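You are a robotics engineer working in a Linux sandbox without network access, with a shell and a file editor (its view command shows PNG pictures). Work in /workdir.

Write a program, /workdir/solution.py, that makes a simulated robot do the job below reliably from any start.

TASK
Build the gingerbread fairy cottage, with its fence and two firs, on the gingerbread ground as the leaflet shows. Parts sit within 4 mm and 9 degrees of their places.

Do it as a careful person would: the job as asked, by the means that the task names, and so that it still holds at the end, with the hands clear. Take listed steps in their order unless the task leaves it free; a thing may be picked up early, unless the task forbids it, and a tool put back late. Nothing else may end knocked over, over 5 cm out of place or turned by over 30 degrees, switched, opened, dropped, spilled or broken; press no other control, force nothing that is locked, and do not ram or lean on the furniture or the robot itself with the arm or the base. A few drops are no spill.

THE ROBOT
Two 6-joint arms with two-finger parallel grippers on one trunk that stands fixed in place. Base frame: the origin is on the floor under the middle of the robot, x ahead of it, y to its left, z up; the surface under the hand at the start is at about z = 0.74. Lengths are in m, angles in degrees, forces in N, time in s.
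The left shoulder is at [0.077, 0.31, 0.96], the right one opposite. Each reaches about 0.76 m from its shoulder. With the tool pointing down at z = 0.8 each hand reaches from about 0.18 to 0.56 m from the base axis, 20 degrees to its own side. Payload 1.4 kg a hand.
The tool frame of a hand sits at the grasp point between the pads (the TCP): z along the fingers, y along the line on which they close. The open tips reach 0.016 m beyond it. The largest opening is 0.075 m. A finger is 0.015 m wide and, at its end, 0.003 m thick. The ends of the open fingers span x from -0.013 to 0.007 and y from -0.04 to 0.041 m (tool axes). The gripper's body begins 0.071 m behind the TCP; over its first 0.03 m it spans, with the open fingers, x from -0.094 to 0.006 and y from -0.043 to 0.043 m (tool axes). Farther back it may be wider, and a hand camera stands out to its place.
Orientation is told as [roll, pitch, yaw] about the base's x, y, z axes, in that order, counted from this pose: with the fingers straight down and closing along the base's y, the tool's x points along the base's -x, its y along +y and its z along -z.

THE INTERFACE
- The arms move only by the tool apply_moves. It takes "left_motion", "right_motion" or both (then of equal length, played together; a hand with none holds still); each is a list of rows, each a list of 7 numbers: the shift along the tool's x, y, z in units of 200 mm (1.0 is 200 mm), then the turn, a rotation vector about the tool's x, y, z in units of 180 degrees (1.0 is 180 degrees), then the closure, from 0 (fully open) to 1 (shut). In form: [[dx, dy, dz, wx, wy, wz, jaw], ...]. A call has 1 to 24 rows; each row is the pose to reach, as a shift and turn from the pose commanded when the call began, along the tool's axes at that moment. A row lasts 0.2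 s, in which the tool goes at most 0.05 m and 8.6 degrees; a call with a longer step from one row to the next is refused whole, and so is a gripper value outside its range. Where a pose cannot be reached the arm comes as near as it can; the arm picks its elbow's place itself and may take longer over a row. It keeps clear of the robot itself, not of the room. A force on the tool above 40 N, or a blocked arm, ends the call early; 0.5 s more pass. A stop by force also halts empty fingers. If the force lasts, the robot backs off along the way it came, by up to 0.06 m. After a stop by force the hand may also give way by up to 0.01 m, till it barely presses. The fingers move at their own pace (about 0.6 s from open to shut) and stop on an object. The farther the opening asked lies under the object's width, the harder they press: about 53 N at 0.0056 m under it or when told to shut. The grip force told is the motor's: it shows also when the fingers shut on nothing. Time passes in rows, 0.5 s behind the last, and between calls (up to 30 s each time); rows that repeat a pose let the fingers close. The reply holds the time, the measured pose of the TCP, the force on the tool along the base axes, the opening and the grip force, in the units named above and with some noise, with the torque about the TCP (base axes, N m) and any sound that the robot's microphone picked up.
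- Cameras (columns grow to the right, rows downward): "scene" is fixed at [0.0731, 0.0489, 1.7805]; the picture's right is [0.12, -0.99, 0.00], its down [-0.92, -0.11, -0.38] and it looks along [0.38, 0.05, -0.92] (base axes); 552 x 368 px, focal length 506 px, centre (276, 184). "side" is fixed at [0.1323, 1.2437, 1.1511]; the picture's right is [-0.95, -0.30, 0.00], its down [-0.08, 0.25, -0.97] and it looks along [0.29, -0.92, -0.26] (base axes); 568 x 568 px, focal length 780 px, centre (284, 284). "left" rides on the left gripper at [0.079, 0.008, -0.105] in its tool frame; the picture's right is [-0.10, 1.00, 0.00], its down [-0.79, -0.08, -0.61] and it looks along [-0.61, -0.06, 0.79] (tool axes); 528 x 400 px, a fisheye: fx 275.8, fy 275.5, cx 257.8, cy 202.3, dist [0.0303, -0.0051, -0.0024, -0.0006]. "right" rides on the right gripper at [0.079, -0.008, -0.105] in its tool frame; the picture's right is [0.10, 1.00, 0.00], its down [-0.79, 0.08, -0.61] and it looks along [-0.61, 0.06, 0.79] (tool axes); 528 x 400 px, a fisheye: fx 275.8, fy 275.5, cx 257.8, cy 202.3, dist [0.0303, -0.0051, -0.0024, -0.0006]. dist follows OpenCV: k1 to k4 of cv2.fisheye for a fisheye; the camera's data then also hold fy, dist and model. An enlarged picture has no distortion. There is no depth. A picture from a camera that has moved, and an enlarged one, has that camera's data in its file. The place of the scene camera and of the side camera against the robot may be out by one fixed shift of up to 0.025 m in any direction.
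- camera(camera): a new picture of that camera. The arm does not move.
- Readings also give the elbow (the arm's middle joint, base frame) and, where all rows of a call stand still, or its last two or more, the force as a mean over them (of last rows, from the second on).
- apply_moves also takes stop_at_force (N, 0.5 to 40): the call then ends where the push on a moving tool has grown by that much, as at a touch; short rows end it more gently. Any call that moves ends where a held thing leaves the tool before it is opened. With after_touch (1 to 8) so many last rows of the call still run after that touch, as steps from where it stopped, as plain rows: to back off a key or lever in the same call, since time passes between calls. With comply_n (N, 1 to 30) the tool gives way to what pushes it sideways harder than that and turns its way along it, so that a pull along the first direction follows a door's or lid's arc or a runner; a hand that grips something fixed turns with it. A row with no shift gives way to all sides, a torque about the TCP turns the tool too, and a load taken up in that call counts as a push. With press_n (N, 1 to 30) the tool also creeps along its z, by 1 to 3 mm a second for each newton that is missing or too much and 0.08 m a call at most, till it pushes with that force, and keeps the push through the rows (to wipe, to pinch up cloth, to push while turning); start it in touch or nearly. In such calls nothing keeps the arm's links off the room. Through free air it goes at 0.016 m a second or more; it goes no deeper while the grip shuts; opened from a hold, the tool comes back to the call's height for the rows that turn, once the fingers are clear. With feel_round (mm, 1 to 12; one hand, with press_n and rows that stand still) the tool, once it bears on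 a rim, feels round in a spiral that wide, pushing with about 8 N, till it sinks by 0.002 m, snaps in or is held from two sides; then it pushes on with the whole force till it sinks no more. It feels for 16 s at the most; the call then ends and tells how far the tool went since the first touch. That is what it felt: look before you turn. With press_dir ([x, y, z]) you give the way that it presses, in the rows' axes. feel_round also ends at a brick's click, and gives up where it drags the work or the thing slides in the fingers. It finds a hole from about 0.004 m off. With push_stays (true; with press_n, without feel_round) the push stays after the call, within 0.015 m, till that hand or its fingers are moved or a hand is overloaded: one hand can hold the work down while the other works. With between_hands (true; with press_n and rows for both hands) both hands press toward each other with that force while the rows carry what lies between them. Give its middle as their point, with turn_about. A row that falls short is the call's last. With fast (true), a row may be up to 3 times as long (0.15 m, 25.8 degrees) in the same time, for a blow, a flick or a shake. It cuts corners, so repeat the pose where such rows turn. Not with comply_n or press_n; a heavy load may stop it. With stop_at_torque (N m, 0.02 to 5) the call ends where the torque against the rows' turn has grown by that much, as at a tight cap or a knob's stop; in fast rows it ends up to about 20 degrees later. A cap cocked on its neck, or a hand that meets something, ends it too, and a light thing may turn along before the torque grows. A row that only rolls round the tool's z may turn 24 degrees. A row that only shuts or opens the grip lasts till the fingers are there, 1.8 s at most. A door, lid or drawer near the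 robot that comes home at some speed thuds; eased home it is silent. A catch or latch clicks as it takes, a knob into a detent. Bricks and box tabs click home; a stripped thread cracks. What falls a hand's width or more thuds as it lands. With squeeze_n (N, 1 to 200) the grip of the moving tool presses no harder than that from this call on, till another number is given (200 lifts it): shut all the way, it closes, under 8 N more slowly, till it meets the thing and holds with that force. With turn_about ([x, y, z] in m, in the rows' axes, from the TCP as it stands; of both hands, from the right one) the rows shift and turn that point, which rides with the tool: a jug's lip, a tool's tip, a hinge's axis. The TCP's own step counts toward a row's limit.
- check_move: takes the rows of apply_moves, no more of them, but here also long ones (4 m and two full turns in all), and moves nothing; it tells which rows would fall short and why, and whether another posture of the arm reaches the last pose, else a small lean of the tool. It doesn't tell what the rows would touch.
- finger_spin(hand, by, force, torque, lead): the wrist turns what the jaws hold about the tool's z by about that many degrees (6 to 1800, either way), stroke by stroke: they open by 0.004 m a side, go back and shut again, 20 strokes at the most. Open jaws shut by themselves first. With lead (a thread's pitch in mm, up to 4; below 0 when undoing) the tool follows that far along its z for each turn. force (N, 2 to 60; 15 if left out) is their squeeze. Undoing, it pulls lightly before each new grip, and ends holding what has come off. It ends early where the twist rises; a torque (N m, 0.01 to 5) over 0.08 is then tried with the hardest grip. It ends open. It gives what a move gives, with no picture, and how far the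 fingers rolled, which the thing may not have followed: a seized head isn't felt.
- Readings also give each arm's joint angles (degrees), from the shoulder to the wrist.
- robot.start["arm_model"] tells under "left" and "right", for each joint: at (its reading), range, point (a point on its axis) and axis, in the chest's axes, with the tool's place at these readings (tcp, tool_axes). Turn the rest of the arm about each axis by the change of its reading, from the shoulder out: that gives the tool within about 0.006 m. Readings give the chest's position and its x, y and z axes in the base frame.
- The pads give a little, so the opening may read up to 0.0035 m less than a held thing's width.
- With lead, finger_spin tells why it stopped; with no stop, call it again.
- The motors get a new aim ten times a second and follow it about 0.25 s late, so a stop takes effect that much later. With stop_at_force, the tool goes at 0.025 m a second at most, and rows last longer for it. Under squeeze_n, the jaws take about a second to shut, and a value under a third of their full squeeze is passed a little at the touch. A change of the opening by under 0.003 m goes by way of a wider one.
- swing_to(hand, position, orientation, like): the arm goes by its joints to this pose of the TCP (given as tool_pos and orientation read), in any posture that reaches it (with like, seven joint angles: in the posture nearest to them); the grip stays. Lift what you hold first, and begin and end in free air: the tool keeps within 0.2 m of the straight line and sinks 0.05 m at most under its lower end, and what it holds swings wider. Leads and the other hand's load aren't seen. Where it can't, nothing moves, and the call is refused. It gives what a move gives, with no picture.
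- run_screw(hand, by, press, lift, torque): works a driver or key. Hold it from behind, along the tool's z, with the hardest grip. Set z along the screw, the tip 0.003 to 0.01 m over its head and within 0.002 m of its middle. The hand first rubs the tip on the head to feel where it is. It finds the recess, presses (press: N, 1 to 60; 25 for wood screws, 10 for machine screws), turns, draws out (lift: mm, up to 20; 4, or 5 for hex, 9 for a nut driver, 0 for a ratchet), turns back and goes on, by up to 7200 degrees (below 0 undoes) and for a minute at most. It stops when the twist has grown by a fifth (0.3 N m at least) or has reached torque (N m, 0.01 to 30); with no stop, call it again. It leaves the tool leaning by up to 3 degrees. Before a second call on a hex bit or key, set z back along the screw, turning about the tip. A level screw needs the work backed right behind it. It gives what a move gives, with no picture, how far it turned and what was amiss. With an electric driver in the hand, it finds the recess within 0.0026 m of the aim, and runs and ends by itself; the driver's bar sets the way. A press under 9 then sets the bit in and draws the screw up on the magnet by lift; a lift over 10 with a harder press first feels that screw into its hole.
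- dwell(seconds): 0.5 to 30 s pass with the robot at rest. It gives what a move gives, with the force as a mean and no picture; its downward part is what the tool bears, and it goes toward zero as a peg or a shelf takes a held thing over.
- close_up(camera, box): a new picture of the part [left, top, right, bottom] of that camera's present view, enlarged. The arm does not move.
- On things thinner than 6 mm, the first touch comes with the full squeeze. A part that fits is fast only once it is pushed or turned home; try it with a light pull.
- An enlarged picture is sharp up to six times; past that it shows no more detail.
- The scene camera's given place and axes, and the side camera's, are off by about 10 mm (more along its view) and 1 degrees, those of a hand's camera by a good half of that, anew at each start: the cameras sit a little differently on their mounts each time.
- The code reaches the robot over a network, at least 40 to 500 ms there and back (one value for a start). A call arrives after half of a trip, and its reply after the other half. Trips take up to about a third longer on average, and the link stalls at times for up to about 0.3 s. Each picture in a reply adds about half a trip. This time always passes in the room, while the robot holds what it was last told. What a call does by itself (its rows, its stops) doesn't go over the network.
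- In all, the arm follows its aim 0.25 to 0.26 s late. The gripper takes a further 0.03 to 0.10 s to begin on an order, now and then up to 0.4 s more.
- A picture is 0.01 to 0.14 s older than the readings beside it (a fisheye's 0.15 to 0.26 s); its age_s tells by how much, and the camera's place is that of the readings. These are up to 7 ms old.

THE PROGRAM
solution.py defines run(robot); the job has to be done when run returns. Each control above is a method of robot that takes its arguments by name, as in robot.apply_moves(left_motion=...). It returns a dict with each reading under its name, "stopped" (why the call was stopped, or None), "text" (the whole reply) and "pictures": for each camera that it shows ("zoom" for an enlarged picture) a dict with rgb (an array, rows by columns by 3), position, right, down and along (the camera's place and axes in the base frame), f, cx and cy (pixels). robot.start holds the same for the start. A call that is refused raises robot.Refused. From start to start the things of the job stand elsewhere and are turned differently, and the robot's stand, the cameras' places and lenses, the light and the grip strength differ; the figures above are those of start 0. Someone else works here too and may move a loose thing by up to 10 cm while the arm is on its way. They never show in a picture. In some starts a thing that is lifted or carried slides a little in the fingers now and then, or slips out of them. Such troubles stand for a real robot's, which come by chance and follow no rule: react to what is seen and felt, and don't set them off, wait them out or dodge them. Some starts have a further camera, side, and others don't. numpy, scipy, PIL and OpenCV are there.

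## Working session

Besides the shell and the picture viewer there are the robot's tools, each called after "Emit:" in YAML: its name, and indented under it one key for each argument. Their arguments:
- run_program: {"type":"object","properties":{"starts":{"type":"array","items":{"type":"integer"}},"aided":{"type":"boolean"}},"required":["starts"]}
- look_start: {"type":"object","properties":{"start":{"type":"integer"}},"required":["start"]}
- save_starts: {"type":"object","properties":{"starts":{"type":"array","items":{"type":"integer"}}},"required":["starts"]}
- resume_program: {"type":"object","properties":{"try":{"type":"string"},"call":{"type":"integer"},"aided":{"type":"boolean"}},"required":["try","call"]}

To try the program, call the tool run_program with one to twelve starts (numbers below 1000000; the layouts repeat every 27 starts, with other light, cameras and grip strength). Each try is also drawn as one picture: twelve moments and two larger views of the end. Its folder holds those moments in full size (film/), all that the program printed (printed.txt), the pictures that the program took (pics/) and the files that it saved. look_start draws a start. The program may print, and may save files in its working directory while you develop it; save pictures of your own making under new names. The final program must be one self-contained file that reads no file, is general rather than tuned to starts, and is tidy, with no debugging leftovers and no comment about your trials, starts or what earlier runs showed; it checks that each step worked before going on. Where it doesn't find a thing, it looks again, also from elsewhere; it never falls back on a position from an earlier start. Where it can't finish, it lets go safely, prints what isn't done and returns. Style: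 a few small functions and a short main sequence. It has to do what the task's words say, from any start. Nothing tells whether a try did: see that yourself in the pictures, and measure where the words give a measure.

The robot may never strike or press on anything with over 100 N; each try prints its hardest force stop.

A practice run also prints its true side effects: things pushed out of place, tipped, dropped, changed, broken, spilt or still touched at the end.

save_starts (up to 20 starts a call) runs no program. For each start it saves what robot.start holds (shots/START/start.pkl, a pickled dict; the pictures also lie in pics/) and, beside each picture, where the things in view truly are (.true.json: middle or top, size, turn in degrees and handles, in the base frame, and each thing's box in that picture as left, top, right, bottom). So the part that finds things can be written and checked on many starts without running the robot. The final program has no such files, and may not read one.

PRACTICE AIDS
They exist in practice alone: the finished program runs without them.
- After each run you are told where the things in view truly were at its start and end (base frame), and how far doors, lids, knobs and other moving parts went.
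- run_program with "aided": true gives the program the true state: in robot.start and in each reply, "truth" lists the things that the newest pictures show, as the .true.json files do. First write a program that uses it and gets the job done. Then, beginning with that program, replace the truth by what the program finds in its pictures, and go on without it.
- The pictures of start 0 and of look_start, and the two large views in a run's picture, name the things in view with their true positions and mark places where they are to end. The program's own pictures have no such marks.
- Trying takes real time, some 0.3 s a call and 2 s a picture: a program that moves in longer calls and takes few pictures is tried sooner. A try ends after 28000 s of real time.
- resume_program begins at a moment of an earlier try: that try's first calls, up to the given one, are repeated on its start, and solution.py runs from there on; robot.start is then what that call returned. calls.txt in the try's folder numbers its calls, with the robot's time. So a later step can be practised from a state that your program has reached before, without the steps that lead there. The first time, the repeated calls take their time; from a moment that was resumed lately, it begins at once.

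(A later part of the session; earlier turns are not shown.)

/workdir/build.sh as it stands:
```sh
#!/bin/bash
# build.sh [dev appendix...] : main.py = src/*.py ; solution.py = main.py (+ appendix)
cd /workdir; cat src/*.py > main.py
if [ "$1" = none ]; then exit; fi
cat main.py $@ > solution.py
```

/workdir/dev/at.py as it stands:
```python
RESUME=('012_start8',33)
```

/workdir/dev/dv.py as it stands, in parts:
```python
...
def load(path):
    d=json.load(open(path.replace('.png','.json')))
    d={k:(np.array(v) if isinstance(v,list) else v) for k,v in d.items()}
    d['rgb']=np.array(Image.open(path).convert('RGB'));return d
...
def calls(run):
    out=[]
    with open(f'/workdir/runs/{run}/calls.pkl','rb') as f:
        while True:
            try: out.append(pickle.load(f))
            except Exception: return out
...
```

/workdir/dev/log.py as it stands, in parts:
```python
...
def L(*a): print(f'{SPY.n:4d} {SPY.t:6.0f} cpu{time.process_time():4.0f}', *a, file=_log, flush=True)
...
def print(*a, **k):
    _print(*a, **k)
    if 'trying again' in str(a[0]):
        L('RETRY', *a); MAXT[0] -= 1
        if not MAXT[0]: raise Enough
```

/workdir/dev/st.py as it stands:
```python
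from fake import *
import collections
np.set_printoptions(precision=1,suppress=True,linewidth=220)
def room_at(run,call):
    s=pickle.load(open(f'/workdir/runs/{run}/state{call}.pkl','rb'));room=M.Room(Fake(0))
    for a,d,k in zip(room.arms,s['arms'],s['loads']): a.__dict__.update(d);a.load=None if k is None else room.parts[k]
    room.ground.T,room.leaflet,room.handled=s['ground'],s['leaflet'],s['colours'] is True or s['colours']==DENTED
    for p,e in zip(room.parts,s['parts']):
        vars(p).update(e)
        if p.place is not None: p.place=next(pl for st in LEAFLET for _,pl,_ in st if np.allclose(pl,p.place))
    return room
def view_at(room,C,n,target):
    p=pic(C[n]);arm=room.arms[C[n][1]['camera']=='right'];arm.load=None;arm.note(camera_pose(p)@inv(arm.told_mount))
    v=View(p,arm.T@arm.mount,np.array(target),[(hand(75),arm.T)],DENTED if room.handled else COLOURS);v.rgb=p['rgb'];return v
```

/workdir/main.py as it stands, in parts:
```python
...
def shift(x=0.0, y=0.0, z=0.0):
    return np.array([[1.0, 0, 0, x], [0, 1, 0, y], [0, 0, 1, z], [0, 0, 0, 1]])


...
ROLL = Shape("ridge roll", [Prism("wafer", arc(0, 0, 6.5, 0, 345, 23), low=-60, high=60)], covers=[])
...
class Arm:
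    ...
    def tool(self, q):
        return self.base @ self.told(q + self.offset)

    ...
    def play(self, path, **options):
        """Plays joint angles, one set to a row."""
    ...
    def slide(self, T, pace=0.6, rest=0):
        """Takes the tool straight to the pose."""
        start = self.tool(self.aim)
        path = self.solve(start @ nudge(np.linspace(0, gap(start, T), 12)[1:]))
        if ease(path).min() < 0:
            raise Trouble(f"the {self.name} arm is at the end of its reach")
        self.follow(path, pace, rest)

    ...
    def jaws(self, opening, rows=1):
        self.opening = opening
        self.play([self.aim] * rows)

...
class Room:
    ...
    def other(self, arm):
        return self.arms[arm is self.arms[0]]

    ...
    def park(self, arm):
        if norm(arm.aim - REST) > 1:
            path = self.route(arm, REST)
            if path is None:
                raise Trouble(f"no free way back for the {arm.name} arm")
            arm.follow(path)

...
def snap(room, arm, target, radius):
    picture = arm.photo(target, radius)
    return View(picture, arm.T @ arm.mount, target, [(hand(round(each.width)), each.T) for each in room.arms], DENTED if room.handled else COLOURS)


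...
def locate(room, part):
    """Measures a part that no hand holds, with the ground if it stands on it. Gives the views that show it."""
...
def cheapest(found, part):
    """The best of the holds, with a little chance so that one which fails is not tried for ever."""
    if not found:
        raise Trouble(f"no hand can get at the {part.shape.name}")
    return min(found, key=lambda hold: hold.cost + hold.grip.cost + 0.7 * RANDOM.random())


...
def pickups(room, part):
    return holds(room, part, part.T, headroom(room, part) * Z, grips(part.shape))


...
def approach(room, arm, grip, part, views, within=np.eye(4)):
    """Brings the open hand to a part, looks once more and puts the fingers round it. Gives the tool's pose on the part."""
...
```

```bash
cd /workdir && cat lg; ls runs | tail -12; for s in 4 34 28 27; do echo == $s; grep -n -A12 "plan ridge" runs/024_start$s/log.txt | cut -c1-170 | grep -E "plan|clasp|stroke|TROUBLE|let_go" | head -14; done; cat dev/t54.py; cat dev/resume.py
```

```text
#!/bin/bash
# lg run [from-pattern]
sed -n "/${2:-STATE surveyed}/,\$p" /workdir/runs/$1/log.txt | sed 's/cpu *[0-9]* //; s/  */ /g; s/\[ /[/g; s/ \]/]/g; s/-0\. /0 /g; s/\. / /g' | cut -c1-${3:-150}
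022_start6
022_start8
022_start9
023_start2
023_start4
023_start8
024_start2
024_start27
024_start28
024_start34
024_start4
024_start8
== 4
355: 592   1392 cpu 346 plan ridge roll  left w13 tips [-0.  -1.   0.6] z [-0.   -0.87  0.5 ] cost 3.2;
357- 598   1410 cpu 347   stroke passed -12.7 sq 24.7/0 tool [ -3.    2.2 -12.7  -0.2   0.6  -0.3] F [-1.7, 3.6, 4.7]
358- 599   1413 cpu 347   stroke passed -12.7 sq 25.0/0 tool [ -2.5   2.2 -12.7  -0.1  -0.9   0. ] F [-3.0, 7.8, 4.7]
359- 600   1416 cpu 347   stroke passed -12.9 sq 25.0/0 tool [ -2.7   1.9 -12.9  -0.5  -0.4   0.1] F [-0.6, 3.9, 5.2]
360- 601   1418 cpu 347 approach TROUBLE something is in the way of the fingers at the ridge roll
361- 601   1418 cpu 347 carry_in TROUBLE something is in the way of the fingers at the ridge roll
365: 605   1426 cpu 351 plan ridge roll  right w13 tips [-0.  -1.   0.6] z [-0.   -0.87  0.5 ] cost 4.4;
367- 608   1436 cpu 352 approach TROUBLE the ridge roll has moved
368- 608   1436 cpu 352 carry_in TROUBLE the ridge roll has moved
372: 612   1444 cpu 356 plan ridge roll  right w13 tips [ 0.  -1.  19.4] z [ 0.   -0.87 -0.5 ] cost 4.9;
374- 618   1464 cpu 357   stroke passed 0.1 sq 24.8/0 tool [ 1.7  0.7  0.1 -0.1 -0.3  0.3] F [-1.4, -1.8, 3.3]
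375- 619   1467 cpu 357   clasp -> 4.4 9.9
376- 623   1473 cpu 357   let_go right 50
377- 623   1473 cpu 357 carry_in TROUBLE the fingers missed the ridge roll
== 34
398: 676   1403 cpu 279 plan ridge roll  right w13 tips [ 0.  -1.  39.4] z [ 0.   -0.87 -0.5 ] cost 6.4;
400- 682   1418 cpu 279   stroke passed 1.5 sq 24.9/0 tool [ 1.7  1.3  1.5 -0.2  0.4  0.5] F [-2.4, -0.4, 0.7]
401- 683   1421 cpu 280   stroke passed 2.5 sq 24.9/0 tool [-0.1  0.1  2.5 -0.1 -0.1 -0.2] F [-2.3, -0.3, 1.2]
402- 684   1424 cpu 280   clasp -> 7.0 10.3
403- 688   1429 cpu 280   let_go right 50
404- 688   1429 cpu 280 carry_in TROUBLE the fingers missed the ridge roll
408: 692   1436 cpu 283 plan ridge roll  right w13 tips [ 0.  -1.  39.4] z [ 0.   -0.87 -0.5 ] cost 6.9;
410- 698   1450 cpu 283   stroke passed -0.8 sq 25.2/0 tool [ 2.2  1.6 -0.8 -0.4  0.6  0.7] F [-1.2, -0.1, 2.9]
411- 699   1453 cpu 283   stroke passed 0.3 sq 25.3/0 tool [-0.8 -0.8  0.3  0.1 -0.3 -0.2] F [6.6, -2.7, 1.8]
412- 700   1456 cpu 283   clasp -> 4.0 11.3
413- 704   1462 cpu 283   let_go right 50
414- 704   1462 cpu 283 carry_in TROUBLE the fingers missed the ridge roll
419: 710   1472 cpu 289 plan ridge roll  right w13 tips [ 0.  -1.  39.4] z [ 0.   -0.87 -0.5 ] cost 7.0;
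421- 716   1490 cpu 290   stroke passed 2.3 sq 24.9/0 tool [ 0.3 -0.3  2.3  0.2  0.1  0.2] F [0.3, -0.9, 1.6]
== 28
317: 765   1714 cpu 341 plan ridge roll  right w13 tips [ 0.  -1.  19.4] z [ 0.   -0.87 -0.5 ] cost 7.0;
319- 772   1734 cpu 342   stroke passed 2.4 sq 25.6/0 tool [ 0.9  0.7  2.4 -0.1  0.1 -0.3] F [0.7, 1.1, 0.7]
320- 773   1738 cpu 342   clasp -> 10.5 4.9
323- 782   1761 cpu 349   stroke passed -2.1 sq 10.5/5 load [-1.2  1.8  1.  -0.1  0.3 -0. ] F [-0.4, -0.5, 0.7]
327- 788   1768 cpu 349   let_go right 24
== 27
365: 596   1278 cpu 377 plan ridge roll  left w13 tips [ 0.6 -2.5 -0.7] z [ 0.22 -0.94 -0.26] cost 4.3;
367- 602   1295 cpu 378   stroke passed 0.5 sq 24.7/0 tool [-0.1 -0.7  0.5  0.  -0.1  0.1] F [-0.2, 0.7, 0.3]
368- 603   1298 cpu 378   clasp -> 10.0 6.1
370- 610   1314 cpu 381   stroke passed 1.6 sq 10.0/6 load [ 0.9 -1.4  0.6 -0.2  0.   0.2] F [0.2, 0.0, 0.6]
from st import *
run,a,b=sys.argv[1],int(sys.argv[2]),int(sys.argv[3]);C=calls(run)
for i,side,aims,q,d in moves(run):
    if a<=i<=b:
        h='left' if side>0 else 'right'
        print(i,f"{d['t']:.0f}",h[0],len(aims)-1,'aim',chain(side,aims[-1])[-1][:3,3].round(),'at',(np.array(d[h+'_tool_pos'])*1e3).round(),'q',q.round(),'w',round(d[h+'_width']*1e3,1),'F',np.round(d[h+'_contact_force']),(d['stopped'] or '')[:40],[k[:60] for k in d if 'reach' in k])
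for i in range(a,b+1):
    if C[i][0]=='close_up' and len(sys.argv)>4: print(i,[(t['name'][-8:],(np.array(t['centre'])*1e3).round()) for t in C[i][2].get('truth',[]) if sys.argv[4] in t['name']])
_s = pickle.load(open(f'/workdir/runs/{RESUME[0]}/state{RESUME[1]}.pkl', 'rb'))
_first = pickle.load(open(f'/workdir/runs/{RESUME[0]}/calls.pkl', 'rb'))[2]
_init2 = Room.__init__
def _init3(self, robot):
    robot.n = RESUME[1]
    robot.start = {**_first, **robot.start, 'truth': _first.get('truth'), 'pictures': {n: a['lens'] for n, a in zip(('left', 'right'), _s['arms'])}}
    _init2(self, robot); restore(self, _s)
Room.__init__ = _init3
def learn_arms(room, lead): pass
def glimpse(robot): pass
if _s['parts'][0]['T'] is not None:
    def survey(room): pass
if _s['parts'][0]['place'] is not None:
    def allot(room): pass
    def bring_near(room): pass
    _build = build
    _done = [k for k, p in enumerate(_s['parts']) if p['built']]
    def assemble(room):
        for part in room.parts:
            if room.parts.index(part) in _done: continue
            secure(room, [other for other in room.parts if other.built and other.shape is not WALL and
                          part.shape.distance(put(inv(part.place) @ other.place, other.shape.cloud)).min() < 3])
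            build(room, part)
        secure(room, [part for part in room.parts if part.shape is not WALL])
    for _p in _s['parts']:
        _p['place'] = next(pl for st in LEAFLET for _, pl, _ in st if np.allclose(pl, _p['place']))
```

```bash
cd /workdir && for s in 4 34 28 27 2 8; do echo == $s; grep -h "clasp" runs/024_start$s/log.txt | awk '{printf "%s/%s ", $(NF-1), $NF}'; echo; done; grep -l "ridge" runs/02[0-3]*/log.txt; cd dev; python3 - <<'E'
from st import *
for run,n in (('024_start4',619),('024_start34',684),('024_start28',773),('024_start27',603)):
    C=calls(run)
    for i in range(n-2,n+3):
        d=C[i][2]
        if C[i][0]=='apply_moves': print(run,i,{k:v for k,v in C[i][1].items() if 'motion' not in k},d['t'],d['left_width'],d['right_width'],d['left_finger_force'],d['right_finger_force'],d['stopped'])
E
```

```text
== 4
7.6/8.9 7.7/10.4 8.6/7.2 70.8/5.7 68.9/5.8 5.5/7.7 6.6/8.5 5.3/7.8 6.4/7.4 16.6/8.4 17.4/9.0 17.2/8.8 4.4/9.9 4.3/9.8 
== 34
70.0/9.8 70.3/3.9 67.7/8.1 6.2/9.1 5.7/8.7 6.0/9.0 48.7/8.2 5.6/8.6 28.1/9.8 27.6/10.8 5.4/9.8 17.4/6.0 17.2/9.6 17.0/9.6 17.5/6.9 17.0/9.9 17.2/9.6 7.0/10.3 4.0/11.3 4.1/20.5 4.3/11.5 
== 28
17.6/5.7 67.9/8.4 68.5/7.1 6.2/7.7 6.5/9.9 4.4/5.7 5.5/8.2 17.4/4.9 17.6/6.0 17.5/6.4 10.5/4.9 38.2/6.7 37.9/7.4 37.9/7.3 38.1/4.7 
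== 27
0.2/0.0 72.6/4.0 70.7/5.7 68.6/6.4 4.6/8.0 4.9/7.2 6.0/24.1 6.5/4.5 28.6/6.3 23.1/6.6 6.6/5.4 17.3/8.2 16.9/8.3 16.9/8.7 10.0/6.1 37.4/6.8 38.5/3.9 37.9/5.7 37.2/7.6 37.6/7.4 
== 2
69.9/6.5 68.9/5.8 68.7/6.5 5.0/6.1 5.8/8.5 5.3/8.1 
== 8
17.2/6.8 36.9/8.0 46.3/5.2 35.3/7.5 37.9/6.8 37.6/8.5 27.9/10.1 27.5/7.4 28.1/6.7 
runs/022_start8/log.txt
runs/023_start2/log.txt
runs/023_start4/log.txt
runs/023_start8/log.txt
024_start4 617 {} 1460.5 0.025 0.0251 0.0 0.0 None
024_start4 618 {} 1463.7 0.025 0.0248 0.1 0.0 None
024_start4 619 {'squeeze_n': 7} 1467.3 0.025 0.0044 0.1 9.9 None
024_start4 620 {} 1468.3 0.025 0.0044 0.0 9.2 None
024_start4 621 {} 1470.0 0.025 0.0174 0.0 0.0 None
024_start34 682 {} 1418.0 0.0303 0.0249 0.1 0.0 None
024_start34 683 {} 1421.1 0.0303 0.0249 0.0 0.1 None
024_start34 684 {'squeeze_n': 7} 1424.1 0.0303 0.007 0.0 10.3 None
024_start34 685 {} 1424.9 0.0303 0.007 0.0 10.2 None
024_start34 686 {} 1426.5 0.0303 0.017 0.0 0.0 None
024_start28 771 {} 1731.3 0.0295 0.0256 0.1 0.0 None
024_start28 772 {} 1734.5 0.0295 0.0256 0.0 0.1 None
024_start28 773 {'squeeze_n': 7} 1738.0 0.0295 0.0105 0.1 4.9 None
024_start28 774 {} 1739.8 0.0295 0.0105 0.0 5.4 None
024_start28 775 {} 1744.6 0.0295 0.0105 0.1 5.5 None
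024_start27 601 {} 1292.3 0.0247 0.0503 0.0 0.1 None
024_start27 602 {} 1295.3 0.0247 0.0503 0.0 0.2 None
024_start27 603 {'squeeze_n': 7} 1298.5 0.01 0.0503 6.1 0.0 None
024_start27 604 {} 1300.1 0.01 0.0503 6.6 0.1 None
024_start27 605 {} 1304.0 0.01 0.0503 6.1 0.0 None
```

```bash
cd /workdir && grep STATE runs/024_start4/log.txt | head -4; grep STATE runs/024_start34/log.txt | head -3; cat > dev/exp25.py <<'E'
def bring_near(room): pass
def assemble(room):
    part = next(p for p in room.parts if p.shape is ROLL)
    views = locate(room, part)
    hold = cheapest(pickups(room, part), part); arm = hold.arm
    room.park(room.other(arm))
    held = approach(room, arm, hold.grip, part, views)
    def rep(tag): L('EXP', tag, round(arm.width, 1), arm.squeeze, SPY.last['t'])
    def lift():
        T = arm.tool(arm.aim)
        arm.slide(shift(z=15) @ T, pace=0.25); snap(room, arm, part.centre, 70)
        L('EXP lifted', round(arm.width, 1), arm.squeeze, [(t['name'], t['centre'], t['size']) for t in SPY.truth if 'ridge' in t['name']])
        arm.slide(T, pace=0.25, rest=1)
    for sq, op in (2, 0), (3, 0), (3, 0), (4, 9), (7, 11), (7, 10), (7, 9), (3, 0), (4, 0), (3, 0):
        arm.opening = op
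        for k in range(2):
            try: arm.play([arm.aim] * 8, squeeze_n=sq)
            except Trouble as e: L('EXP', e)
            rep(f'sq {sq} op {op}')
        lift()
        arm.jaws(17, rows=4); rep('open')
    arm.jaws(25); arm.slide(shift(z=40) @ arm.tool(arm.aim))
E
n=$(grep "STATE surveyed" runs/024_start34/log.txt | awk '{print $1}'); echo "RESUME=('024_start34',$n)" > dev/at.py; cat dev/at.py; ./build.sh dev/rec.py dev/log.py dev/at.py dev/resume.py dev/exp25.py; head -3 runs/024_start34/calls.txt; cat dev/rec.py
```

```text
  35     90 cpu  22 STATE learnt
  83    198 cpu  55 STATE surveyed
 157    471 cpu 193 STATE drawn
 243    652 cpu 223 STATE built doorway gable
  31     81 cpu  23 STATE learnt
  77    172 cpu  55 STATE surveyed
  94    240 cpu 124 STATE drawn
RESUME=('024_start34',77)
1 0.9 s swing_to
2 2.6 s apply_moves
3 3.4 s swing_to

# ======== development only
import pickle, time, os, traceback
LOG = []
class Spy:
    def __init__(s, robot):
        s.robot = robot; s.start = robot.start; s.Refused = robot.Refused; s.truth = {}; s.n = 0; s.t = 0; s.wait = 0; s.last = robot.start
        s.f = open('calls.pkl', 'wb'); s.note(robot.start, 'start', {})
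    def note(s, r, name, kw):
        d = {k: v for k, v in r.items() if k != 'pictures'}
        d['pictures'] = {k: {**p, 'rgb': cv2.imencode('.png', np.uint8(p['rgb']))[1]} for k, p in r.get('pictures', {}).items()}
        pickle.dump((name, kw, d), s.f); s.f.flush(); s.t = r.get('t', s.t)
        if 'truth' in r: s.truth = r['truth']
        if 'left_width' in r: s.last = r
    def __getattr__(s, name):
        def call(**kw):
            r = getattr(s.robot, name)(**kw); s.n += 1; s.note(r, name, kw); return r
        return call
def truth_pose(t):
    n = t['name']; c = np.array(t['centre']) * 1e3; yaw = t.get('yaw', 0)
    if 'ground' in n: return GROUND, pose((c[0], c[1], LAWN)) @ spin(Z, yaw)
    if 'roof' in n and 'board' not in n: return ROOF, pose(c - (0, 0, 9)) @ spin(Z, yaw)
    if 'roll' in n: return ROLL, pose(c) @ spin(Z, yaw) @ spin(X, 90)
    for key, shape in (('doorway', DOORWAY_GABLE), ('window', WINDOW_GABLE), ('wall', WALL), ('cottage door', DOOR), ('fence', FENCE), ('forked', FORK), ('pointed', POINT)):
        if key in n: return shape, pose(c) @ spin(Z, yaw) @ spin(X, 90 - t['tilt']) @ pose(-shape.middle)
    return None, None
```

Emit:
resume_program:
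  try: "024_start34"
  call: 77
  aided: true

```text
start 34: the program ran to its end; ended at 294 s after 76 calls; force stops 0; side effects: hut ridge broken; picture: runs/025_start34/film.png
truly, at the start (base frame, m): gingerbread ground middle [0.495, 0.099, 0.751], turned -95.0 degrees; doorway gable middle [0.568, 0.428, 0.811], turned -88.0 degrees; window gable middle [0.617, 0.429, 0.811], turned -88.0 degrees; cottage door middle [0.458, -0.128, 0.775], turned -90.0 degrees; cottage fence middle [0.458, -0.225, 0.771], turned -90.0 degrees; cottage wall middle [0.463, 0.424, 0.776], turned -88.0 degrees; forked fir half middle [0.508, -0.138, 0.788], turned -90.0 degrees; pointed fir half middle [0.558, -0.138, 0.792], turned -90.0 degrees; cottage wall middle [0.513, 0.426, 0.776], turned -88.0 degrees; forked fir half middle [0.508, -0.242, 0.788], turned -90.0 degrees; pointed fir half middle [0.558, -0.242, 0.792], turned -90.0 degrees; cottage roof middle [0.328, 0.52, 0.76], turned 133.0 degrees; cottage roof middle [0.344, 0.354, 0.76], turned 4.0 degrees; wafer ridge roll middle [0.648, -0.346, 0.746], turned 123.0 degrees; marble roof board middle [0.338, 0.428, 0.744], turned -86.0 degrees; moss brownie middle [0.388, -0.43, 0.758], turned -90.0 degrees
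truly, at the end (base frame, m): gingerbread ground middle [0.495, 0.099, 0.751], turned -95.0 degrees; doorway gable middle [0.568, 0.428, 0.811], turned -88.0 degrees; window gable middle [0.617, 0.429, 0.811], turned -88.0 degrees; cottage door middle [0.458, -0.128, 0.775], turned -90.0 degrees; cottage fence middle [0.458, -0.225, 0.771], turned -90.0 degrees; cottage wall middle [0.463, 0.424, 0.776], turned -88.0 degrees; forked fir half middle [0.508, -0.138, 0.788], turned -90.0 degrees; pointed fir half middle [0.558, -0.138, 0.792], turned -90.0 degrees; cottage wall middle [0.513, 0.426, 0.776], turned -88.0 degrees; forked fir half middle [0.508, -0.242, 0.788], turned -90.0 degrees; pointed fir half middle [0.558, -0.242, 0.792], turned -90.0 degrees; cottage roof middle [0.328, 0.52, 0.76], turned 133.0 degrees; cottage roof middle [0.344, 0.354, 0.76], turned 4.0 degrees; wafer ridge roll middle [0.65, -0.348, 0.743], turned 123.0 degrees; marble roof board middle [0.338, 0.428, 0.744], turned -86.0 degrees; moss brownie middle [0.388, -0.43, 0.758], turned -90.0 degrees
end t=294 calls=153 cpu=4 built=0
```

```bash
cd /workdir && grep EXP runs/025_start34/log.txt | cut -c1-170; python3 - <<'E'
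import json,glob
for s in range(14):
    f=glob.glob(f'shots/{s}/pics/*scene*.true.json')[0]
    t=json.load(open(f)); t=t['things'] if isinstance(t,dict) and 'things' in t else t
    print(s,[(x['name'],[round(v*1e3) for v in x['centre']],[round(v*1e3) for v in x['size']]) for x in t if not any(k in x['name'] for k in ('gable','wall','door','fence','fir half','cottage roof','ground'))])
E
```

```text
  89    194 cpu   4 EXP sq 2 op 0 10.0 5.4 194.3
  90    196 cpu   4 EXP sq 2 op 0 10.0 5.8 196.5
  92    198 cpu   4 EXP lifted 10.0 5.2 [('wafer ridge roll', [0.645, -0.347, 0.752], [0.013, 0.12, 0.013])]
  94    201 cpu   4 EXP open 16.9 0.1 201.2
  95    204 cpu   4 EXP sq 3 op 0 4.6 7.6 204.3
  96    206 cpu   4 EXP sq 3 op 0 4.6 6.8 206.5
  98    208 cpu   4 EXP lifted 4.6 7.0 [('wafer ridge roll', [0.646, -0.347, 0.753], [0.013, 0.12, 0.013])]
 100    211 cpu   4 EXP open 16.8 0.1 211.0
 101    214 cpu   4 EXP sq 3 op 0 4.7 7.7 213.9
 102    216 cpu   4 EXP sq 3 op 0 4.7 7.5 216.1
 104    217 cpu   4 EXP lifted 4.7 7.7 [('wafer ridge roll', [0.645, -0.347, 0.753], [0.013, 0.12, 0.013])]
 106    221 cpu   4 EXP open 16.8 0.0 220.6
 107    223 cpu   4 EXP sq 4 op 9 9.2 0.0 223.1
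 108    225 cpu   4 EXP sq 4 op 9 9.2 0.1 225.3
 110    226 cpu   4 EXP lifted 9.2 0.0 [('wafer ridge roll', [0.647, -0.344, 0.746], [0.013, 0.12, 0.013])]
 112    230 cpu   4 EXP open 17.2 0.1 229.6
 113    232 cpu   4 EXP sq 7 op 11 10.9 3.2 232.0
 114    234 cpu   4 EXP sq 7 op 11 10.9 3.1 234.2
 116    236 cpu   4 EXP lifted 10.8 3.4 [('wafer ridge roll', [0.644, -0.346, 0.745], [0.013, 0.12, 0.013])]
 118    239 cpu   4 EXP open 16.6 0.1 238.7
 119    241 cpu   4 EXP sq 7 op 10 10.4 3.8 241.4
 120    244 cpu   4 EXP sq 7 op 10 10.4 4.6 243.6
 122    245 cpu   4 EXP lifted 10.4 4.2 [('wafer ridge roll', [0.644, -0.346, 0.75], [0.013, 0.12, 0.013])]
 124    248 cpu   4 EXP open 17.4 0.0 247.9
 127    253 cpu   4 EXP the right arm was stopped: stopped in row 4 (right hand): the held thing left the tool; the commanded pose is now the measured one
 127    253 cpu   4 EXP sq 7 op 9 9.5 0.1 253.0
 128    255 cpu   4 EXP sq 7 op 9 9.5 0.1 255.2
 130    256 cpu   4 EXP lifted 9.5 0.1 [('wafer ridge roll', [0.648, -0.345, 0.743], [0.013, 0.12, 0.013])]
 132    260 cpu   4 EXP open 16.7 0.1 259.7
 133    263 cpu   4 EXP sq 3 op 0 0.0 45.0 262.6
 134    265 cpu   4 EXP sq 3 op 0 0.0 44.8 264.8
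 136    266 cpu   4 EXP lifted 0.0 44.9 [('wafer ridge roll', [0.648, -0.346, 0.743], [0.013, 0.12, 0.013])]
 138    269 cpu   4 EXP open 17.3 0.2 269.3
 139    272 cpu   4 EXP sq 4 op 0 0.1 33.5 272.1
 140    274 cpu   4 EXP sq 4 op 0 0.1 33.9 274.4
 142    276 cpu   4 EXP lifted 0.1 33.9 [('wafer ridge roll', [0.65, -0.348, 0.743], [0.013, 0.12, 0.013])]
 144    279 cpu   4 EXP open 17.2 0.2 278.9
 145    282 cpu   4 EXP sq 3 op 0 0.1 34.1 281.9
 146    284 cpu   4 EXP sq 3 op 0 0.1 33.8 284.2
 148    285 cpu   4 EXP lifted 0.1 34.0 [('wafer ridge roll', [0.65, -0.348, 0.743], [0.013, 0.12, 0.013])]
 150    289 cpu   4 EXP open 17.0 0.0 288.7
0 [('wafer ridge roll', [301, -168, 752], [13, 120, 13]), ('marble roof board', [329, 371, 744], [280, 100, 8]), ('moss brownie', [388, -430, 758], [50, 85, 20])]
1 [('wafer ridge roll', [366, -278, 754], [13, 120, 13]), ('marble roof board', [348, 456, 744], [280, 100, 8]), ('moss brownie', [388, -430, 758], [50, 85, 20])]Traceback (most recent call last):
  File "<stdin>", line 5, in <module>
KeyError: 'size'
```

```bash
cd /workdir && ./lg 024_start27 "STATE built cottage fence\|STATE built fence" 190 | head -75
```

```text
 322 710 STATE built fence
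 324 714 measure True [324] door [0.86] moved [0 -1.8 -0.9 -0.6 -0.1 -0.6]
 324 714 plan door right w7 tips [0.9 25.4 0.] z [-0.64 -0.77 0.] cost 8.7;
 327 725 measure True [324, 327] door [0.86 0.71] moved [-0.3 1.2 2.7 0.8 0 0.5]
 330 731 stroke passed 2.3 sq 19.5/0 tool [-1.3 0.3 2.3 0.1 -0.2 -0.2] F [0.2, -0.2, 0.7]
 331 734 clasp -> 6.5 4.5
 336 743 measure True [335, 336] door [0.51 0.48] moved [-2.3 5.5 0.7 0.2 0.5 -1.6] ground [0.52 0.6] moved [0.6 1 -0.6 0 -0.1 0.1]
 338 748 stroke passed 0.5 sq 6.5/4 load [-1.6 -0.5 0.5 0.1 -0.1 -0.3] F [-1.6, -1.1, 3.4]
 339 749 start_in False [-3.2 12.6 -0.3 0.2 0.3 -4.2] F [-0.3, 0.3, 2.1]
 342 751 measure True [341, 342] door [0.62 0.51] moved [-0.1 -0.2 -0.1 -0.1 -0.1 -0.4] ground [0.51 0.55] moved [0.8 0.2 0.3 0 0 -0.]
 344 756 stroke passed 4.5 sq 6.5/4 load [0.5 -4.6 0.7 0 -0.1 0.3] F [-0.8, 1.6, 0.5]
 345 757 start_in True [0.5 7.3 0.2 0.2 -0.1 -3.6] F [0.1, 0.7, 1.0]
 346 759 push_home True [-1.4 0.8 0.4 0.1 0.1 -0.6] F [-1.1, -1.2, 4.3]
 348 759 measure False [347, 348] door [0.12 0.] moved [0 0 0 0 0 -0.] ground [0.43 0.59] moved [0 0 0 0 0 0.]
 350 764 measure False [350, 347, 348] door [0 0 0.] moved [0 0 0 0 0 -0.] ground [0.66 0.43 0.59] moved [0 0 0 0 0 0.]
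 352 768 measure False [352, 350, 347, 348] door [0 0.14 0 0.04] moved [0 0 0 0 0 -0.] ground [0.43 0.67 0.43 0.57] moved [0 0 0 0 0 0.]
 355 772 measure True [354, 355] door [0.56 0.48] moved [0.4 0.2 0.1 0.2 -0.1 -1.5] ground [0.39 0.57] moved [0.4 0 -0.1 0 0 -0.]
 357 777 stroke passed 4.7 sq 6.5/4 load [1.2 -4.6 0.7 -0.2 0.3 -0.1] F [0.5, -0.4, 0.1]
 358 779 start_in True [0.5 7.7 1.8 -0.2 0.3 -3.4] F [0.6, 0.0, 0.7]
 361 785 push_home False [-1.7 2.6 0.4 0.1 0.3 -0.5] F [-1.1, -2.6, 3.9]
 364 787 measure True [363, 364] door [0.56 0.61] moved [-0.1 -0.4 -0.1 -0.1 -0.1 -0.5] ground [0.45 0.58] moved [-1 0.5 0 0 0 0.1]
 366 792 stroke passed 4.4 sq 6.5/5 load [0.5 -4.4 0.6 0.1 -0.2 0.2] F [-0.2, -0.5, 0.8]
 367 793 start_in True [1 7.4 -0.5 0.2 0.3 -3.5] F [0.5, 0.9, -0.7]
 370 800 push_home False [-2.2 3.3 -0.8 0 0.3 -0.8] F [-2.0, -3.0, 4.0]
 373 801 measure True [372, 373] door [0.55 0.47] moved [-0.1 0.3 0.1 0.1 0.1 -1.] ground [0.44 0.6] moved [0.6 0 -0.2 0 0 -0.1]
 375 806 stroke passed -0.1 sq 6.7/4 load [-2.7 0.1 -1.5 0 0.1 -0.8] F [0.1, -1.3, 2.3]
 376 807 start_in False [-4 13.2 -1.2 0.2 0.2 -4.5] F [0.3, -0.1, 1.8]
 379 809 measure True [378, 379] door [0.61 0.46] moved [0.2 0 -0.1 -0.1 -0.1 3.] ground [0.39 0.62] moved [-0.1 0 0.1 0 0 -0.1]
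 381 814 stroke passed 0.8 sq 6.7/4 load [-1.6 -0.8 0 0.2 0.2 -0.3] F [0.6, -1.1, 1.9]
 382 815 start_in False [-2.7 12.3 0.2 0.3 0 -4.1] F [0.0, 0.9, 2.2]
 385 817 measure True [384, 385] door [0.68 0.48] moved [0.1 0.3 0 -0.1 0.2 -0.1] ground [0.56 0.57] moved [0.5 0 0.5 0 0 -0.1]
 387 821 stroke passed 0.5 sq 6.7/4 load [-0.5 -0.5 0.3 0.1 0 -0.2] F [-0.4, -0.7, 3.4]
 388 822 start_in False [-1.8 12.6 -2.5 0.3 -0.1 -4.1] F [-1.1, 0.1, 1.7]
 389 824 carry_in TROUBLE the door does not go in
 389 824 RETRY the door does not go in; trying again
 391 827 measure True [391] ground [0.79] moved [-1.6 -1.3 1.2 -0.1 0.1 0.2]
 391 827 plan door right w8 tips [0.6 18.8 -0.8] z [-0.62 -0.79 -0.] cost 21.5; left w30 tips [0 14 -2.5] z [0 0 -1.] cost 16.1; right w7 tips [-0.9 25.4 0.] z [0.64 -0.77 0.] cost 8.8;
 391 827 plan door right w8 tips [0.6 18.8 -0.8] z [-0.62 -0.79 -0.] cost 13.4; left w30 tips [0 13.8 -0.3] z [0 0.5 0.87] cost 8.7; right w30 tips [0 31.5 -4.8] z [0 -0.89 -0.45] cost 1.3;
 391 827 plan door left w7 tips [6 32.5 0.] z [0 -1 0.] cost 7.0;
 391 827 plan door right w8 tips [0.6 18.8 -0.8] z [-0.62 -0.79 -0.] cost 12.8; left w30 tips [0 13.8 -0.3] z [0 0.5 0.87] cost 8.1; right w30 tips [0 30.1 -3.4] z [0 -0.95 -0.31] cost 0.8;
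 391 827 plan door left w30 tips [0 30.1 3.4] z [0 -0.95 0.31] cost 18.8; right w30 tips [0 13.8 0.3] z [0 0.5 -0.87] cost 14.0; left w7 tips [6 32.5 0.] z [0 -1 0.] cost 7.0;
 391 827 plan door right w8 tips [0.6 18.8 -0.8] z [-0.62 -0.79 -0.] cost 13.4; left w30 tips [0 13.8 -0.3] z [0 0.5 0.87] cost 8.7; right w30 tips [0 31.5 -4.8] z [0 -0.89 -0.45] cost 1.3;
 396 874 measure True [396, 394] door [0.82 0.58] moved [0.4 0.1 -0.5 -0.9 -1.5 4.2]
 398 880 measure True [396, 394, 398] door [0.81 0.49 0.77] moved [-2.4 -0.9 -1.3 0.4 -1.4 -0.5]
 401 886 stroke passed 1.0 sq 41.9/0 tool [-0.3 1.1 1 -0.4 -0.1 0.] F [2.2, 0.5, 0.2]
 402 888 clasp -> 28.6 6.3
 406 894 let_go right 50
 411 906 measure True [411, 409] door [0.9 0.89] moved [-0.4 1 1.6 0 1.5 -0.7]
 413 911 measure True [411, 409, 413] door [0.89 0.88 0.83] moved [2.3 1.2 1.4 -0.2 0.3 0.1]
 416 916 stroke passed 2.4 sq 42.9/0 tool [2.1 1.5 1.7 -0.4 0.2 -0.1] F [-1.2, -0.1, -0.7]
 417 920 clasp -> 23.1 6.6
 421 926 let_go left 50
 426 937 measure True [425, 426] door [0.71 0.8] moved [-0.4 -0.2 1.9 0.5 -1.5 0.2] ground [0.75 0.7] moved [1.5 0.8 -1.6 0.1 -0.1 -0.4]
 428 942 stroke passed 4.4 sq 23.1/8 load [-0.5 -4.5 -0.5 0 0.2 0.] F [-5.3, -5.8, -0.1]
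 429 943 start_in True [0 10.1 -0.3 0.9 0.2 -3.5] F [0.8, -0.2, 0.6]
 430 945 push_home True [-0.2 0.3 -1 0.2 0 0.1] F [2.2, 3.7, 2.3]
 432 945 measure True [431, 432] door [0.64 0.77] moved [0 0.5 0.5 0.8 -0.5 -0.3] ground [0.76 0.56] moved [0 -0.4 -0.5 0 0 0.]
 432 945 seated door True [-0.2 0.8 -0.8 1 -0.5 -0.1]
 436 951 let_go right 50
 438 951 measure True [437, 438] door [0.87 0.82] moved [-0.1 0.8 -0.3 -0.6 0.4 0.] ground [0.72 0.71] moved [0.3 0.3 1.1 0 -0.1 -0.]
 438 951 seated door True [-0.6 0.5 -0.8 0.4 -0.1 -0.2]
 438 951 TRUE door[1 0 0.]t0 wind[1 0 0.]t0 fenc[-2 -1 0.]t0 wall[0 0 0.]t0 wall[1 1 0.]t0
 438 951 STATE checked door
 438 951 TRUE door[1 0 0.]t0 wind[1 0 0.]t0 fenc[-2 -1 0.]t0 wall[0 0 0.]t0 wall[1 1 0.]t0
 440 955 measure True [440] ground [0.63] moved [0.1 -0.9 -0.3 0 0.1 -0.]
 442 959 measure True [442] door [0.79] moved [1.5 -3.7 2 0.1 -2.6 -0.3]
 442 959 plan door left w7 tips [6 32.5 0.] z [0 -1 0.] cost 7.3;
 445 970 measure True [442, 445] door [0.78 0.67] moved [-0.1 -0.9 -0.3 0 0.8 0.]
 448 975 stroke passed 1.9 sq 19.4/0 tool [0.5 0.4 1.9 0.2 0 0.3] F [0.2, 0.3, 0.1]
 449 978 clasp -> 6.6 5.4
 454 988 measure True [453, 454] door [0.52 0.33] moved [-2.1 6.1 -0.6 0.9 2.2 2.5] ground [0.55 0.58] moved [-0.4 -1 0.5 0 -0.1 -0.3]
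 456 993 stroke passed 3.6 sq 6.6/6 load [0.6 -3.6 0 0.2 0.1 0.2] F [1.0, -1.1, 0.2]
 457 994 start_in True [1.3 8.7 0.1 0 0.2 -3.5] F [-0.8, 1.0, 0.6]
 458 997 push_home True [0.1 0.8 -0.9 0.3 -0.1 -0.2] F [0.3, -0.5, 3.1]
 460 997 measure False [459, 460] door [0.2 0.] moved [0 0 0 0 0 -0.] ground [0.4 0.54] moved [0 0 0 0 0 -0.]
```

```bash
cd /workdir && cat dev/t42.py; cat dev/t43.py | head -30; python3 - <<'E'
import json,glob
for s in range(14):
    d={}
    for f in glob.glob(f'shots/{s}/pics/*.true.json'):
        t=json.load(open(f)); t=t['things'] if isinstance(t,dict) and 'things' in t else t
        for x in t:
            if 'centre' in x and not any(k in x['name'] for k in ('gable','wall','door','fence','fir half','brownie')): d[(x['name'],tuple(round(v*1e3) for v in x['centre']))]=x.get('yaw')
    print(s,' '.join(f"{n.split()[-1] if 'board' not in n else n[-11:]}{list(c)}@{y}" for (n,c),y in sorted(d.items())))
E
```

```text
"planner only: for each layout the plans for all parts"
from fake import *
np.set_printoptions(precision=0,suppress=True,linewidth=220)
def setup(n):
    room=M.Room(Fake(n));free=list(truths(n))
    room.ground.T=[t[1] for t in free if t[0] is GROUND][0]
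    for p in room.parts:
        k=[k for k,t in enumerate(free) if t[0] is p.shape][0];room.found(p,free.pop(k)[1])
    room.fence_off_leaflet();room.racks=[Part(p.shape,p.T) for p in room.parts if p.shape not in(ROOF,ROLL)];allot(room);return room
def chain_(h):
    t=''
    while isinstance(h,Hold): t+=f'{h.arm.name[0].upper()}{h.grip.width:.0f}';h=h.then
    return t
def walk(room):
    for part in room.parts:
        yield part
        part.T=room.ground.T@part.place;part.built=True
def counts(room,part):
    ways=grips(part.shape);S=holds(room,part,part.T,headroom(room,part)*Z,ways)
    G=[h for tw in twins(part.shape,part.place) for h in holds(room,part,room.ground.T@tw,(part.entry+HOVER)*Z,ways)]
    f=lambda H:' '.join(f'{k}x{v}' for k,v in sorted(collections.Counter(f'{h.arm.name[0].upper()}{h.grip.width:.0f}' for h in H).items()))
    return f'at {part.centre} S[{f(S)}] G[{f(G)}]'
import collections
if __name__=='__main__':
  for n in map(int,sys.argv[1:]):
    room=setup(n);t0=time.time();pull=best_pull(room);t0=time.time()-t0;T=room.ground.T
    blocking=in_way(room,pull)
    if 1:
        room.ground.T=pose(pull)@T
        for p in blocking: p.T=p.T.copy();p.T[:2,3]=(340,-230) if p.shape is ROLL else (330,400)
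    out=f'{n} {t0:.0f}s G{T[:2,3]} yaw {np.degrees(np.arctan2(T[1,0],T[0,0])):.0f} to{room.ground.T[:2,3]} {[p.shape.name[:4] for p in blocking]}';more=[]
    for part in walk(room):
        t=time.time();h=plan(room,part,0);out+=f' {part.shape.name[:4]}:{chain_(h)}'+(f'({h.cost:.0f})' if h else 'NONE')
        if not h: out+=' perch' if perch(room,part) is not None else ''
        if not h or h.cost>12: more.append(f'    {part.shape.name} {counts(room,part)}')
    print(out,*more,sep='\n',flush=True)
from dv import *
def alltruth(n):
    things={}
    for cam in('scene','side'):
        for t in json.load(open(f'/workdir/shots/{n}/pics/000_{cam}.true.json'))['things']: things[tuple(t['centre'])]=t
    return list(things.values())
if __name__=='__main__':
  S=.28;ims=[]
  for n in range(14):
    im=np.full((int(600*S),int(1150*S),3),255,np.uint8);px=lambda P:np.int32(np.c_[(620-P[:,1])*S,(800-P[:,0])*S])
    for sy in(300,-300): cv2.circle(im,tuple(map(int,px(np.array([[60,sy]]))[0])),int(516*S),(200,200,200),1)
    for t in alltruth(n):
        s,T=truth_pose(t)
        if s is None:
            c=np.array(t['centre'])*1e3;z=np.array(t.get('size',(.6,0,0)))*1e3
            if max(z)>500: continue
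            P=put(pose(c)@spin(Z,t.get('yaw',0)),lifted(frame(0,0,z[0]/2,z[1]/2),0));cv2.polylines(im,[px(P)],1,(120,120,120),1)
        elif s is GROUND:
            cv2.polylines(im,[px(put(T,lifted(frame(0,0,160,110),0)))],1,(0,150,0),1)
            for r in RINGS: cv2.polylines(im,[px(put(T,lifted(frame(*r),0)))],1,(0,150,0),1)
        else:
            for p in px(put(T,s.cloud)):
                if 0<=p[1]<im.shape[0]: im[p[1],p[0]]={'ginger':(0,120,220),'red':(0,0,255),'fir':(0,90,0),'cocoa':(30,50,90),'wafer':(255,0,200)}[s.colour]
    cv2.putText(im,str(n),(3,14),0,.5,(0,0,0),1);im[-1]=0;im[:,-1]=0;ims.append(im)
  ims.append(ims[0]*0);cv2.imwrite('/workdir/v/a.png',np.vstack([np.hstack(ims[k:k+3]) for k in range(0,15,3)]))
0 roof[326, 446, 760]@2.0 roof[331, 296, 760]@2.0 ground[470, 77, 751]@-9.0  roof board[329, 371, 744]@-88.0 roll[301, -168, 752]@88.0
1 roof[322, 551, 760]@102.0 roof[331, 152, 752]@-6.0 ground[528, 126, 751]@-88.0  roof board[348, 456, 744]@-86.0 roll[366, -278, 754]@-25.0
2 roof[376, 447, 760]@-15.0 roof[437, 607, 760]@-98.0 ground[537, 172, 751]@-176.0 roll[604, -14, 746]@-81.0
3 roof[341, 620, 760]@-82.0 roof[350, 408, 760]@-1.0 ground[470, 125, 751]@11.0  roof board[352, 483, 744]@-91.0 roll[635, -107, 746]@12.0
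4 roof[382, 487, 760]@64.0 roof[388, 295, 760]@0.0 ground[522, 49, 751]@-90.0  roof board[388, 370, 744]@-90.0 roll[354, -15, 746]@0.0
5 roof[326, 374, 760]@-175.0 roof[344, 510, 760]@1.0 ground[526, 104, 751]@-87.0  roof board[345, 435, 744]@-89.0 roll[302, -120, 754]@103.0
6 roof[266, 437, 760]@2.0 roof[270, 287, 760]@2.0 ground[402, 57, 751]@-165.0  roof board[268, 362, 744]@-88.0 roll[364, -176, 747]@-172.0
7 roof[328, 520, 760]@133.0 roof[344, 354, 760]@4.0 ground[495, 99, 751]@-95.0 roll[648, -346, 746]@123.0
8 roof[255, 217, 760]@-176.0 roof[284, 369, 760]@-155.0 ground[476, 65, 751]@-93.0  roof board[284, 331, 744]@-91.0 roll[289, -143, 761]@-78.0
9 roof[227, 378, 760]@-111.0 roof[232, 226, 760]@39.0 ground[359, -22, 751]@11.0  roof board[241, 284, 744]@-89.0 wafer board[248, -280, 748]@-90.0 roll[529, -337, 746]@-19.0
10 roof[337, 273, 760]@-5.0 roof[350, 423, 760]@-5.0 ground[518, 13, 751]@-88.0  roof board[344, 348, 744]@-95.0 roll[627, -235, 746]@-33.0
11 roof[216, 270, 760]@-1.0 roof[219, 420, 760]@-1.0 rack[395, -292, 749]@-91.0 ground[402, 6, 751]@-91.0 wafer board[248, -280, 748]@-90.0 roll[665, -317, 746]@-179.0
12 roof[317, 284, 760]@179.0 roof[354, 476, 760]@-175.0 ground[498, 110, 751]@-90.0  roof board[335, 431, 744]@-93.0 roll[260, -122, 747]@138.0
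13 roof[338, 515, 760]@1.0 roof[346, 344, 760]@6.0 ground[514, 94, 751]@-90.0  roof board[339, 419, 744]@-84.0 roll[306, 1, 746]@-151.0
```

```bash
cd /workdir && ./lg 024_start4 "STATE surveyed" 170 | head -32; ./lg 024_start4 "plan ridge" 170 | sed -n 1,22p; cd dev; python3 t54.py 024_start4 590 612 ridge | cut -c1-200
```

```text
 83 198 STATE surveyed
 85 205 measure True [85] wall [0.77] moved [-2.3 1.4 -0.6 0.2 -0.3 -0.1]
 88 217 measure True [85, 88] wall [0.76 0.81] moved [1 -0.4 -1.9 0.2 0.1 0.2]
 91 223 stroke passed 1.9 sq 19.0/0 tool [0.1 -0.4 1.9 0 -0.1 0.2] F [-3.1, 0.6, 0.7]
 96 235 towed wall [-49.8 -4.9 -0.] [505.9 376.5 775.] [array([-0.1, 0.6, -0.1, 0.2, 0 , -0.2]), array([0.1, 0.1, 0.5, -0.4, 0.3, -0.2])]
 96 235 pull [-156.3 3.1 0.] [521.3 46.9] -90
 98 269 measure True [98] ridge roll [0.8] moved [-0.7 1.4 -1 -0.9 0.2 -0.]
 101 276 measure True [98, 101] ridge roll [0.8 0.84] moved [1.5 -1.9 -0.9 0.3 0 0.]
 104 283 stroke passed 1.5 sq 25.1/0 tool [0.8 -0.2 1.5 0.1 -0.2 -0.] F [-0.9, 1.6, 0.5]
 105 286 clasp -> 7.6 8.9
 109 292 let_go left 50
 109 292 RETRY the fingers missed the ridge roll; trying again
 109 292 pull [-156.3 3.1 0.] [521.3 46.9] -90
 111 325 measure True [111] ridge roll [0.44] moved [-6.7 -16.2 -0.2 -16.6 -3.9 -0.6]
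 114 332 measure True [111, 114] ridge roll [0.5 0.72] moved [-5 12.4 6.1 15.9 4.6 0.7]
 114 332 approach TROUBLE the ridge roll has moved
 114 332 RETRY the ridge roll has moved; trying again
 114 332 pull [-156.3 3.1 0.] [521.3 46.9] -90
 116 363 measure True [116] ridge roll [0.65] moved [0.9 3.7 -1.4 -0.8 -0.7 -0.]
 119 370 measure True [116, 119] ridge roll [0.63 0.75] moved [-0.2 -0.8 1.3 0.6 0.6 0.]
 122 377 stroke passed 0.3 sq 24.8/0 tool [1.2 0.1 0.3 0.1 0.2 -0.1] F [-0.4, -0.3, 0.8]
 123 380 clasp -> 7.7 10.4
 127 386 let_go right 50
 127 386 RETRY the fingers missed the ridge roll; trying again
 127 386 pull [-156.3 3.1 0.] [521.3 46.9] -90
 129 411 measure True [129] ridge roll [0.68] moved [5.6 -0.4 -0.7 -0.4 -0.7 -0.]
 131 414 measure True [129, 131] ridge roll [0.66 0.71] moved [-2.2 -0.7 -0.2 0.2 0.4 0.]
 134 420 stroke passed -0.3 sq 24.8/0 tool [1.1 -0.4 -0.3 0.2 0.2 0.] F [-2.0, -2.6, 2.8]
 135 423 clasp -> 8.6 7.2
 142 436 let_go right 50
 144 439 measure True [144] ground [0.7] moved [0.2 0 -0.3 0 0 -0.4]
 147 446 measure True [144, 147] ground [0.72 0.67] moved [-2.5 -2.4 -1.6 -0.1 0.2 0.]
 592 1392 plan ridge roll left w13 tips [0 -1 0.6] z [0 -0.87 0.5] cost 3.2;
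 595 1403 measure True [592, 595] ridge roll [0.54 0.42] moved [2.5 -1.5 -0.8 0.7 -0.1 0.]
 598 1410 stroke passed -12.7 sq 24.7/0 tool [-3 2.2 -12.7 -0.2 0.6 -0.3] F [-1.7, 3.6, 4.7]
 599 1413 stroke passed -12.7 sq 25.0/0 tool [-2.5 2.2 -12.7 -0.1 -0.9 0.] F [-3.0, 7.8, 4.7]
 600 1416 stroke passed -12.9 sq 25.0/0 tool [-2.7 1.9 -12.9 -0.5 -0.4 0.1] F [-0.6, 3.9, 5.2]
 601 1418 approach TROUBLE something is in the way of the fingers at the ridge roll
 601 1418 carry_in TROUBLE something is in the way of the fingers at the ridge roll
 601 1418 RETRY something is in the way of the fingers at the ridge roll; trying again
 603 1422 measure True [603] ground [0.63] moved [-0.7 -0.1 0.2 0 -0.2 0.2]
 605 1426 measure True [605] ridge roll [0.53] moved [11.5 -1.5 10 19.4 15.7 -4.8]
 605 1426 plan ridge roll right w13 tips [0 -1 0.6] z [0 -0.87 0.5] cost 4.4;
 608 1436 measure True [605, 608] ridge roll [0.66 0.56] moved [-9.2 13.8 -5.9 -23.9 -13.6 3.6]
 608 1436 approach TROUBLE the ridge roll has moved
 608 1436 carry_in TROUBLE the ridge roll has moved
 608 1436 RETRY the ridge roll has moved; trying again
 610 1441 measure True [610] ground [0.84] moved [1.6 0.2 0 0 0 -0.4]
 612 1444 measure True [612] ridge roll [0.81] moved [0.5 2.6 1.3 -2.5 -0.8 0.]
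 612 1444 plan ridge roll right w13 tips [0 -1 19.4] z [0 -0.87 -0.5] cost 4.9;
 615 1458 measure True [612, 615] ridge roll [0.82 0.44] moved [-0.5 2.3 -1.9 0.6 -0.1 0.]
 618 1464 stroke passed 0.1 sq 24.8/0 tool [1.7 0.7 0.1 -0.1 -0.3 0.3] F [-1.4, -1.8, 3.3]
 619 1467 clasp -> 4.4 9.9
 623 1473 let_go right 50
591 1392 r 9 aim [ 316. -247.  832.] at [ 317. -247.  830.] q [  6.  26. 112.  62.  67. -86.] w 30.2 F [1. 1. 0.]  []
593 1399 r 15 aim [ 262. -469. 1107.] at [ 263. -470. 1104.] q [-35. -10.  86.  79.  90. -30.] w 30.2 F [2. 1. 2.]  []
594 1403 l 12 aim [ 340. -175.  777.] at [ 341. -176.  776.] q [ 58.  66.  51.  45.  75. -35.] w 26.2 F [ 0. -0. -0.]  []
596 1405 l 2 aim [ 342. -175.  776.] at [ 344. -176.  777.] q [ 57.  67.  47.  48.  75. -36.] w 24.9 F [-2.  4. -0.]  []
597 1407 l 3 aim [ 342. -183.  758.] at [ 344. -184.  760.] q [ 58.  71.  43.  47.  75. -36.] w 24.9 F [-3.  5.  0.]  []
598 1410 l 12 aim [ 340. -187.  743.] at [ 344. -185.  759.] q [ 58.  73.  40.  50.  76. -35.] w 24.7 F [-2.  4.  5.]  []
599 1413 l 12 aim [ 339. -185.  742.] at [ 344. -185.  759.] q [ 58.  70.  45.  46.  75. -35.] w 25.0 F [-3.  8.  5.]  []
600 1416 l 12 aim [ 337. -183.  741.] at [ 343. -185.  759.] q [ 58.  71.  44.  46.  76. -35.] w 25.0 F [-1.  4.  5.]  []
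601 1418 l 5 aim [ 342. -175.  776.] at [ 341. -175.  769.] q [ 58.  68.  46.  48.  75. -36.] w 25.0 F [ 0. -0.  0.]  []
602 1422 l 13 aim [ 286.  192. 1043.] at [ 289.  191. 1040.] q [ 19.  -5.  95.  78.  76. -19.] w 25.0 F [ 1. -1.  1.]  []
604 1426 r 12 aim [ 349. -208.  838.] at [ 351. -211.  838.] q [ -7.  24. 124.  28.  40.  -4.] w 30.2 F [-0. -0.  1.]  []
606 1432 l 8 aim [ 262.  469. 1107.] at [ 263.  467. 1105.] q [-35. -10.  85.  80.  90. -30.] w 25.0 F [2. 1. 3.]  []
607 1436 r 14 aim [ 349. -196.  773.] at [ 349. -198.  772.] q [ 13.  24. 128.  27.  94.  92.] w 26.1 F [-1. -0.  0.]  []
609 1441 l 16 aim [ 331.  211. 1041.] at [ 333.  210. 1040.] q [ 14. -24. 117.  55.  68. -83.] w 25.0 F [ 2. -0.  1.]  []
611 1444 r 5 aim [ 378. -141.  833.] at [ 377. -143.  830.] q [ 29.  21. 114.  40. 110.  92.] w 25.1 F [-2. -2. -1.]  []
590 [('dge roll', array([ 340., -204.,  745.]))]
592 [('dge roll', array([ 340., -204.,  745.]))]
595 [('dge roll', array([ 340., -204.,  745.]))]
603 [('dge roll', array([ 340., -204.,  745.]))]
605 [('dge roll', array([ 340., -204.,  745.]))]
608 [('dge roll', array([ 340., -204.,  745.]))]
610 [('dge roll', array([ 340., -204.,  745.]))]
612 [('dge roll', array([ 340., -204.,  745.]))]
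```

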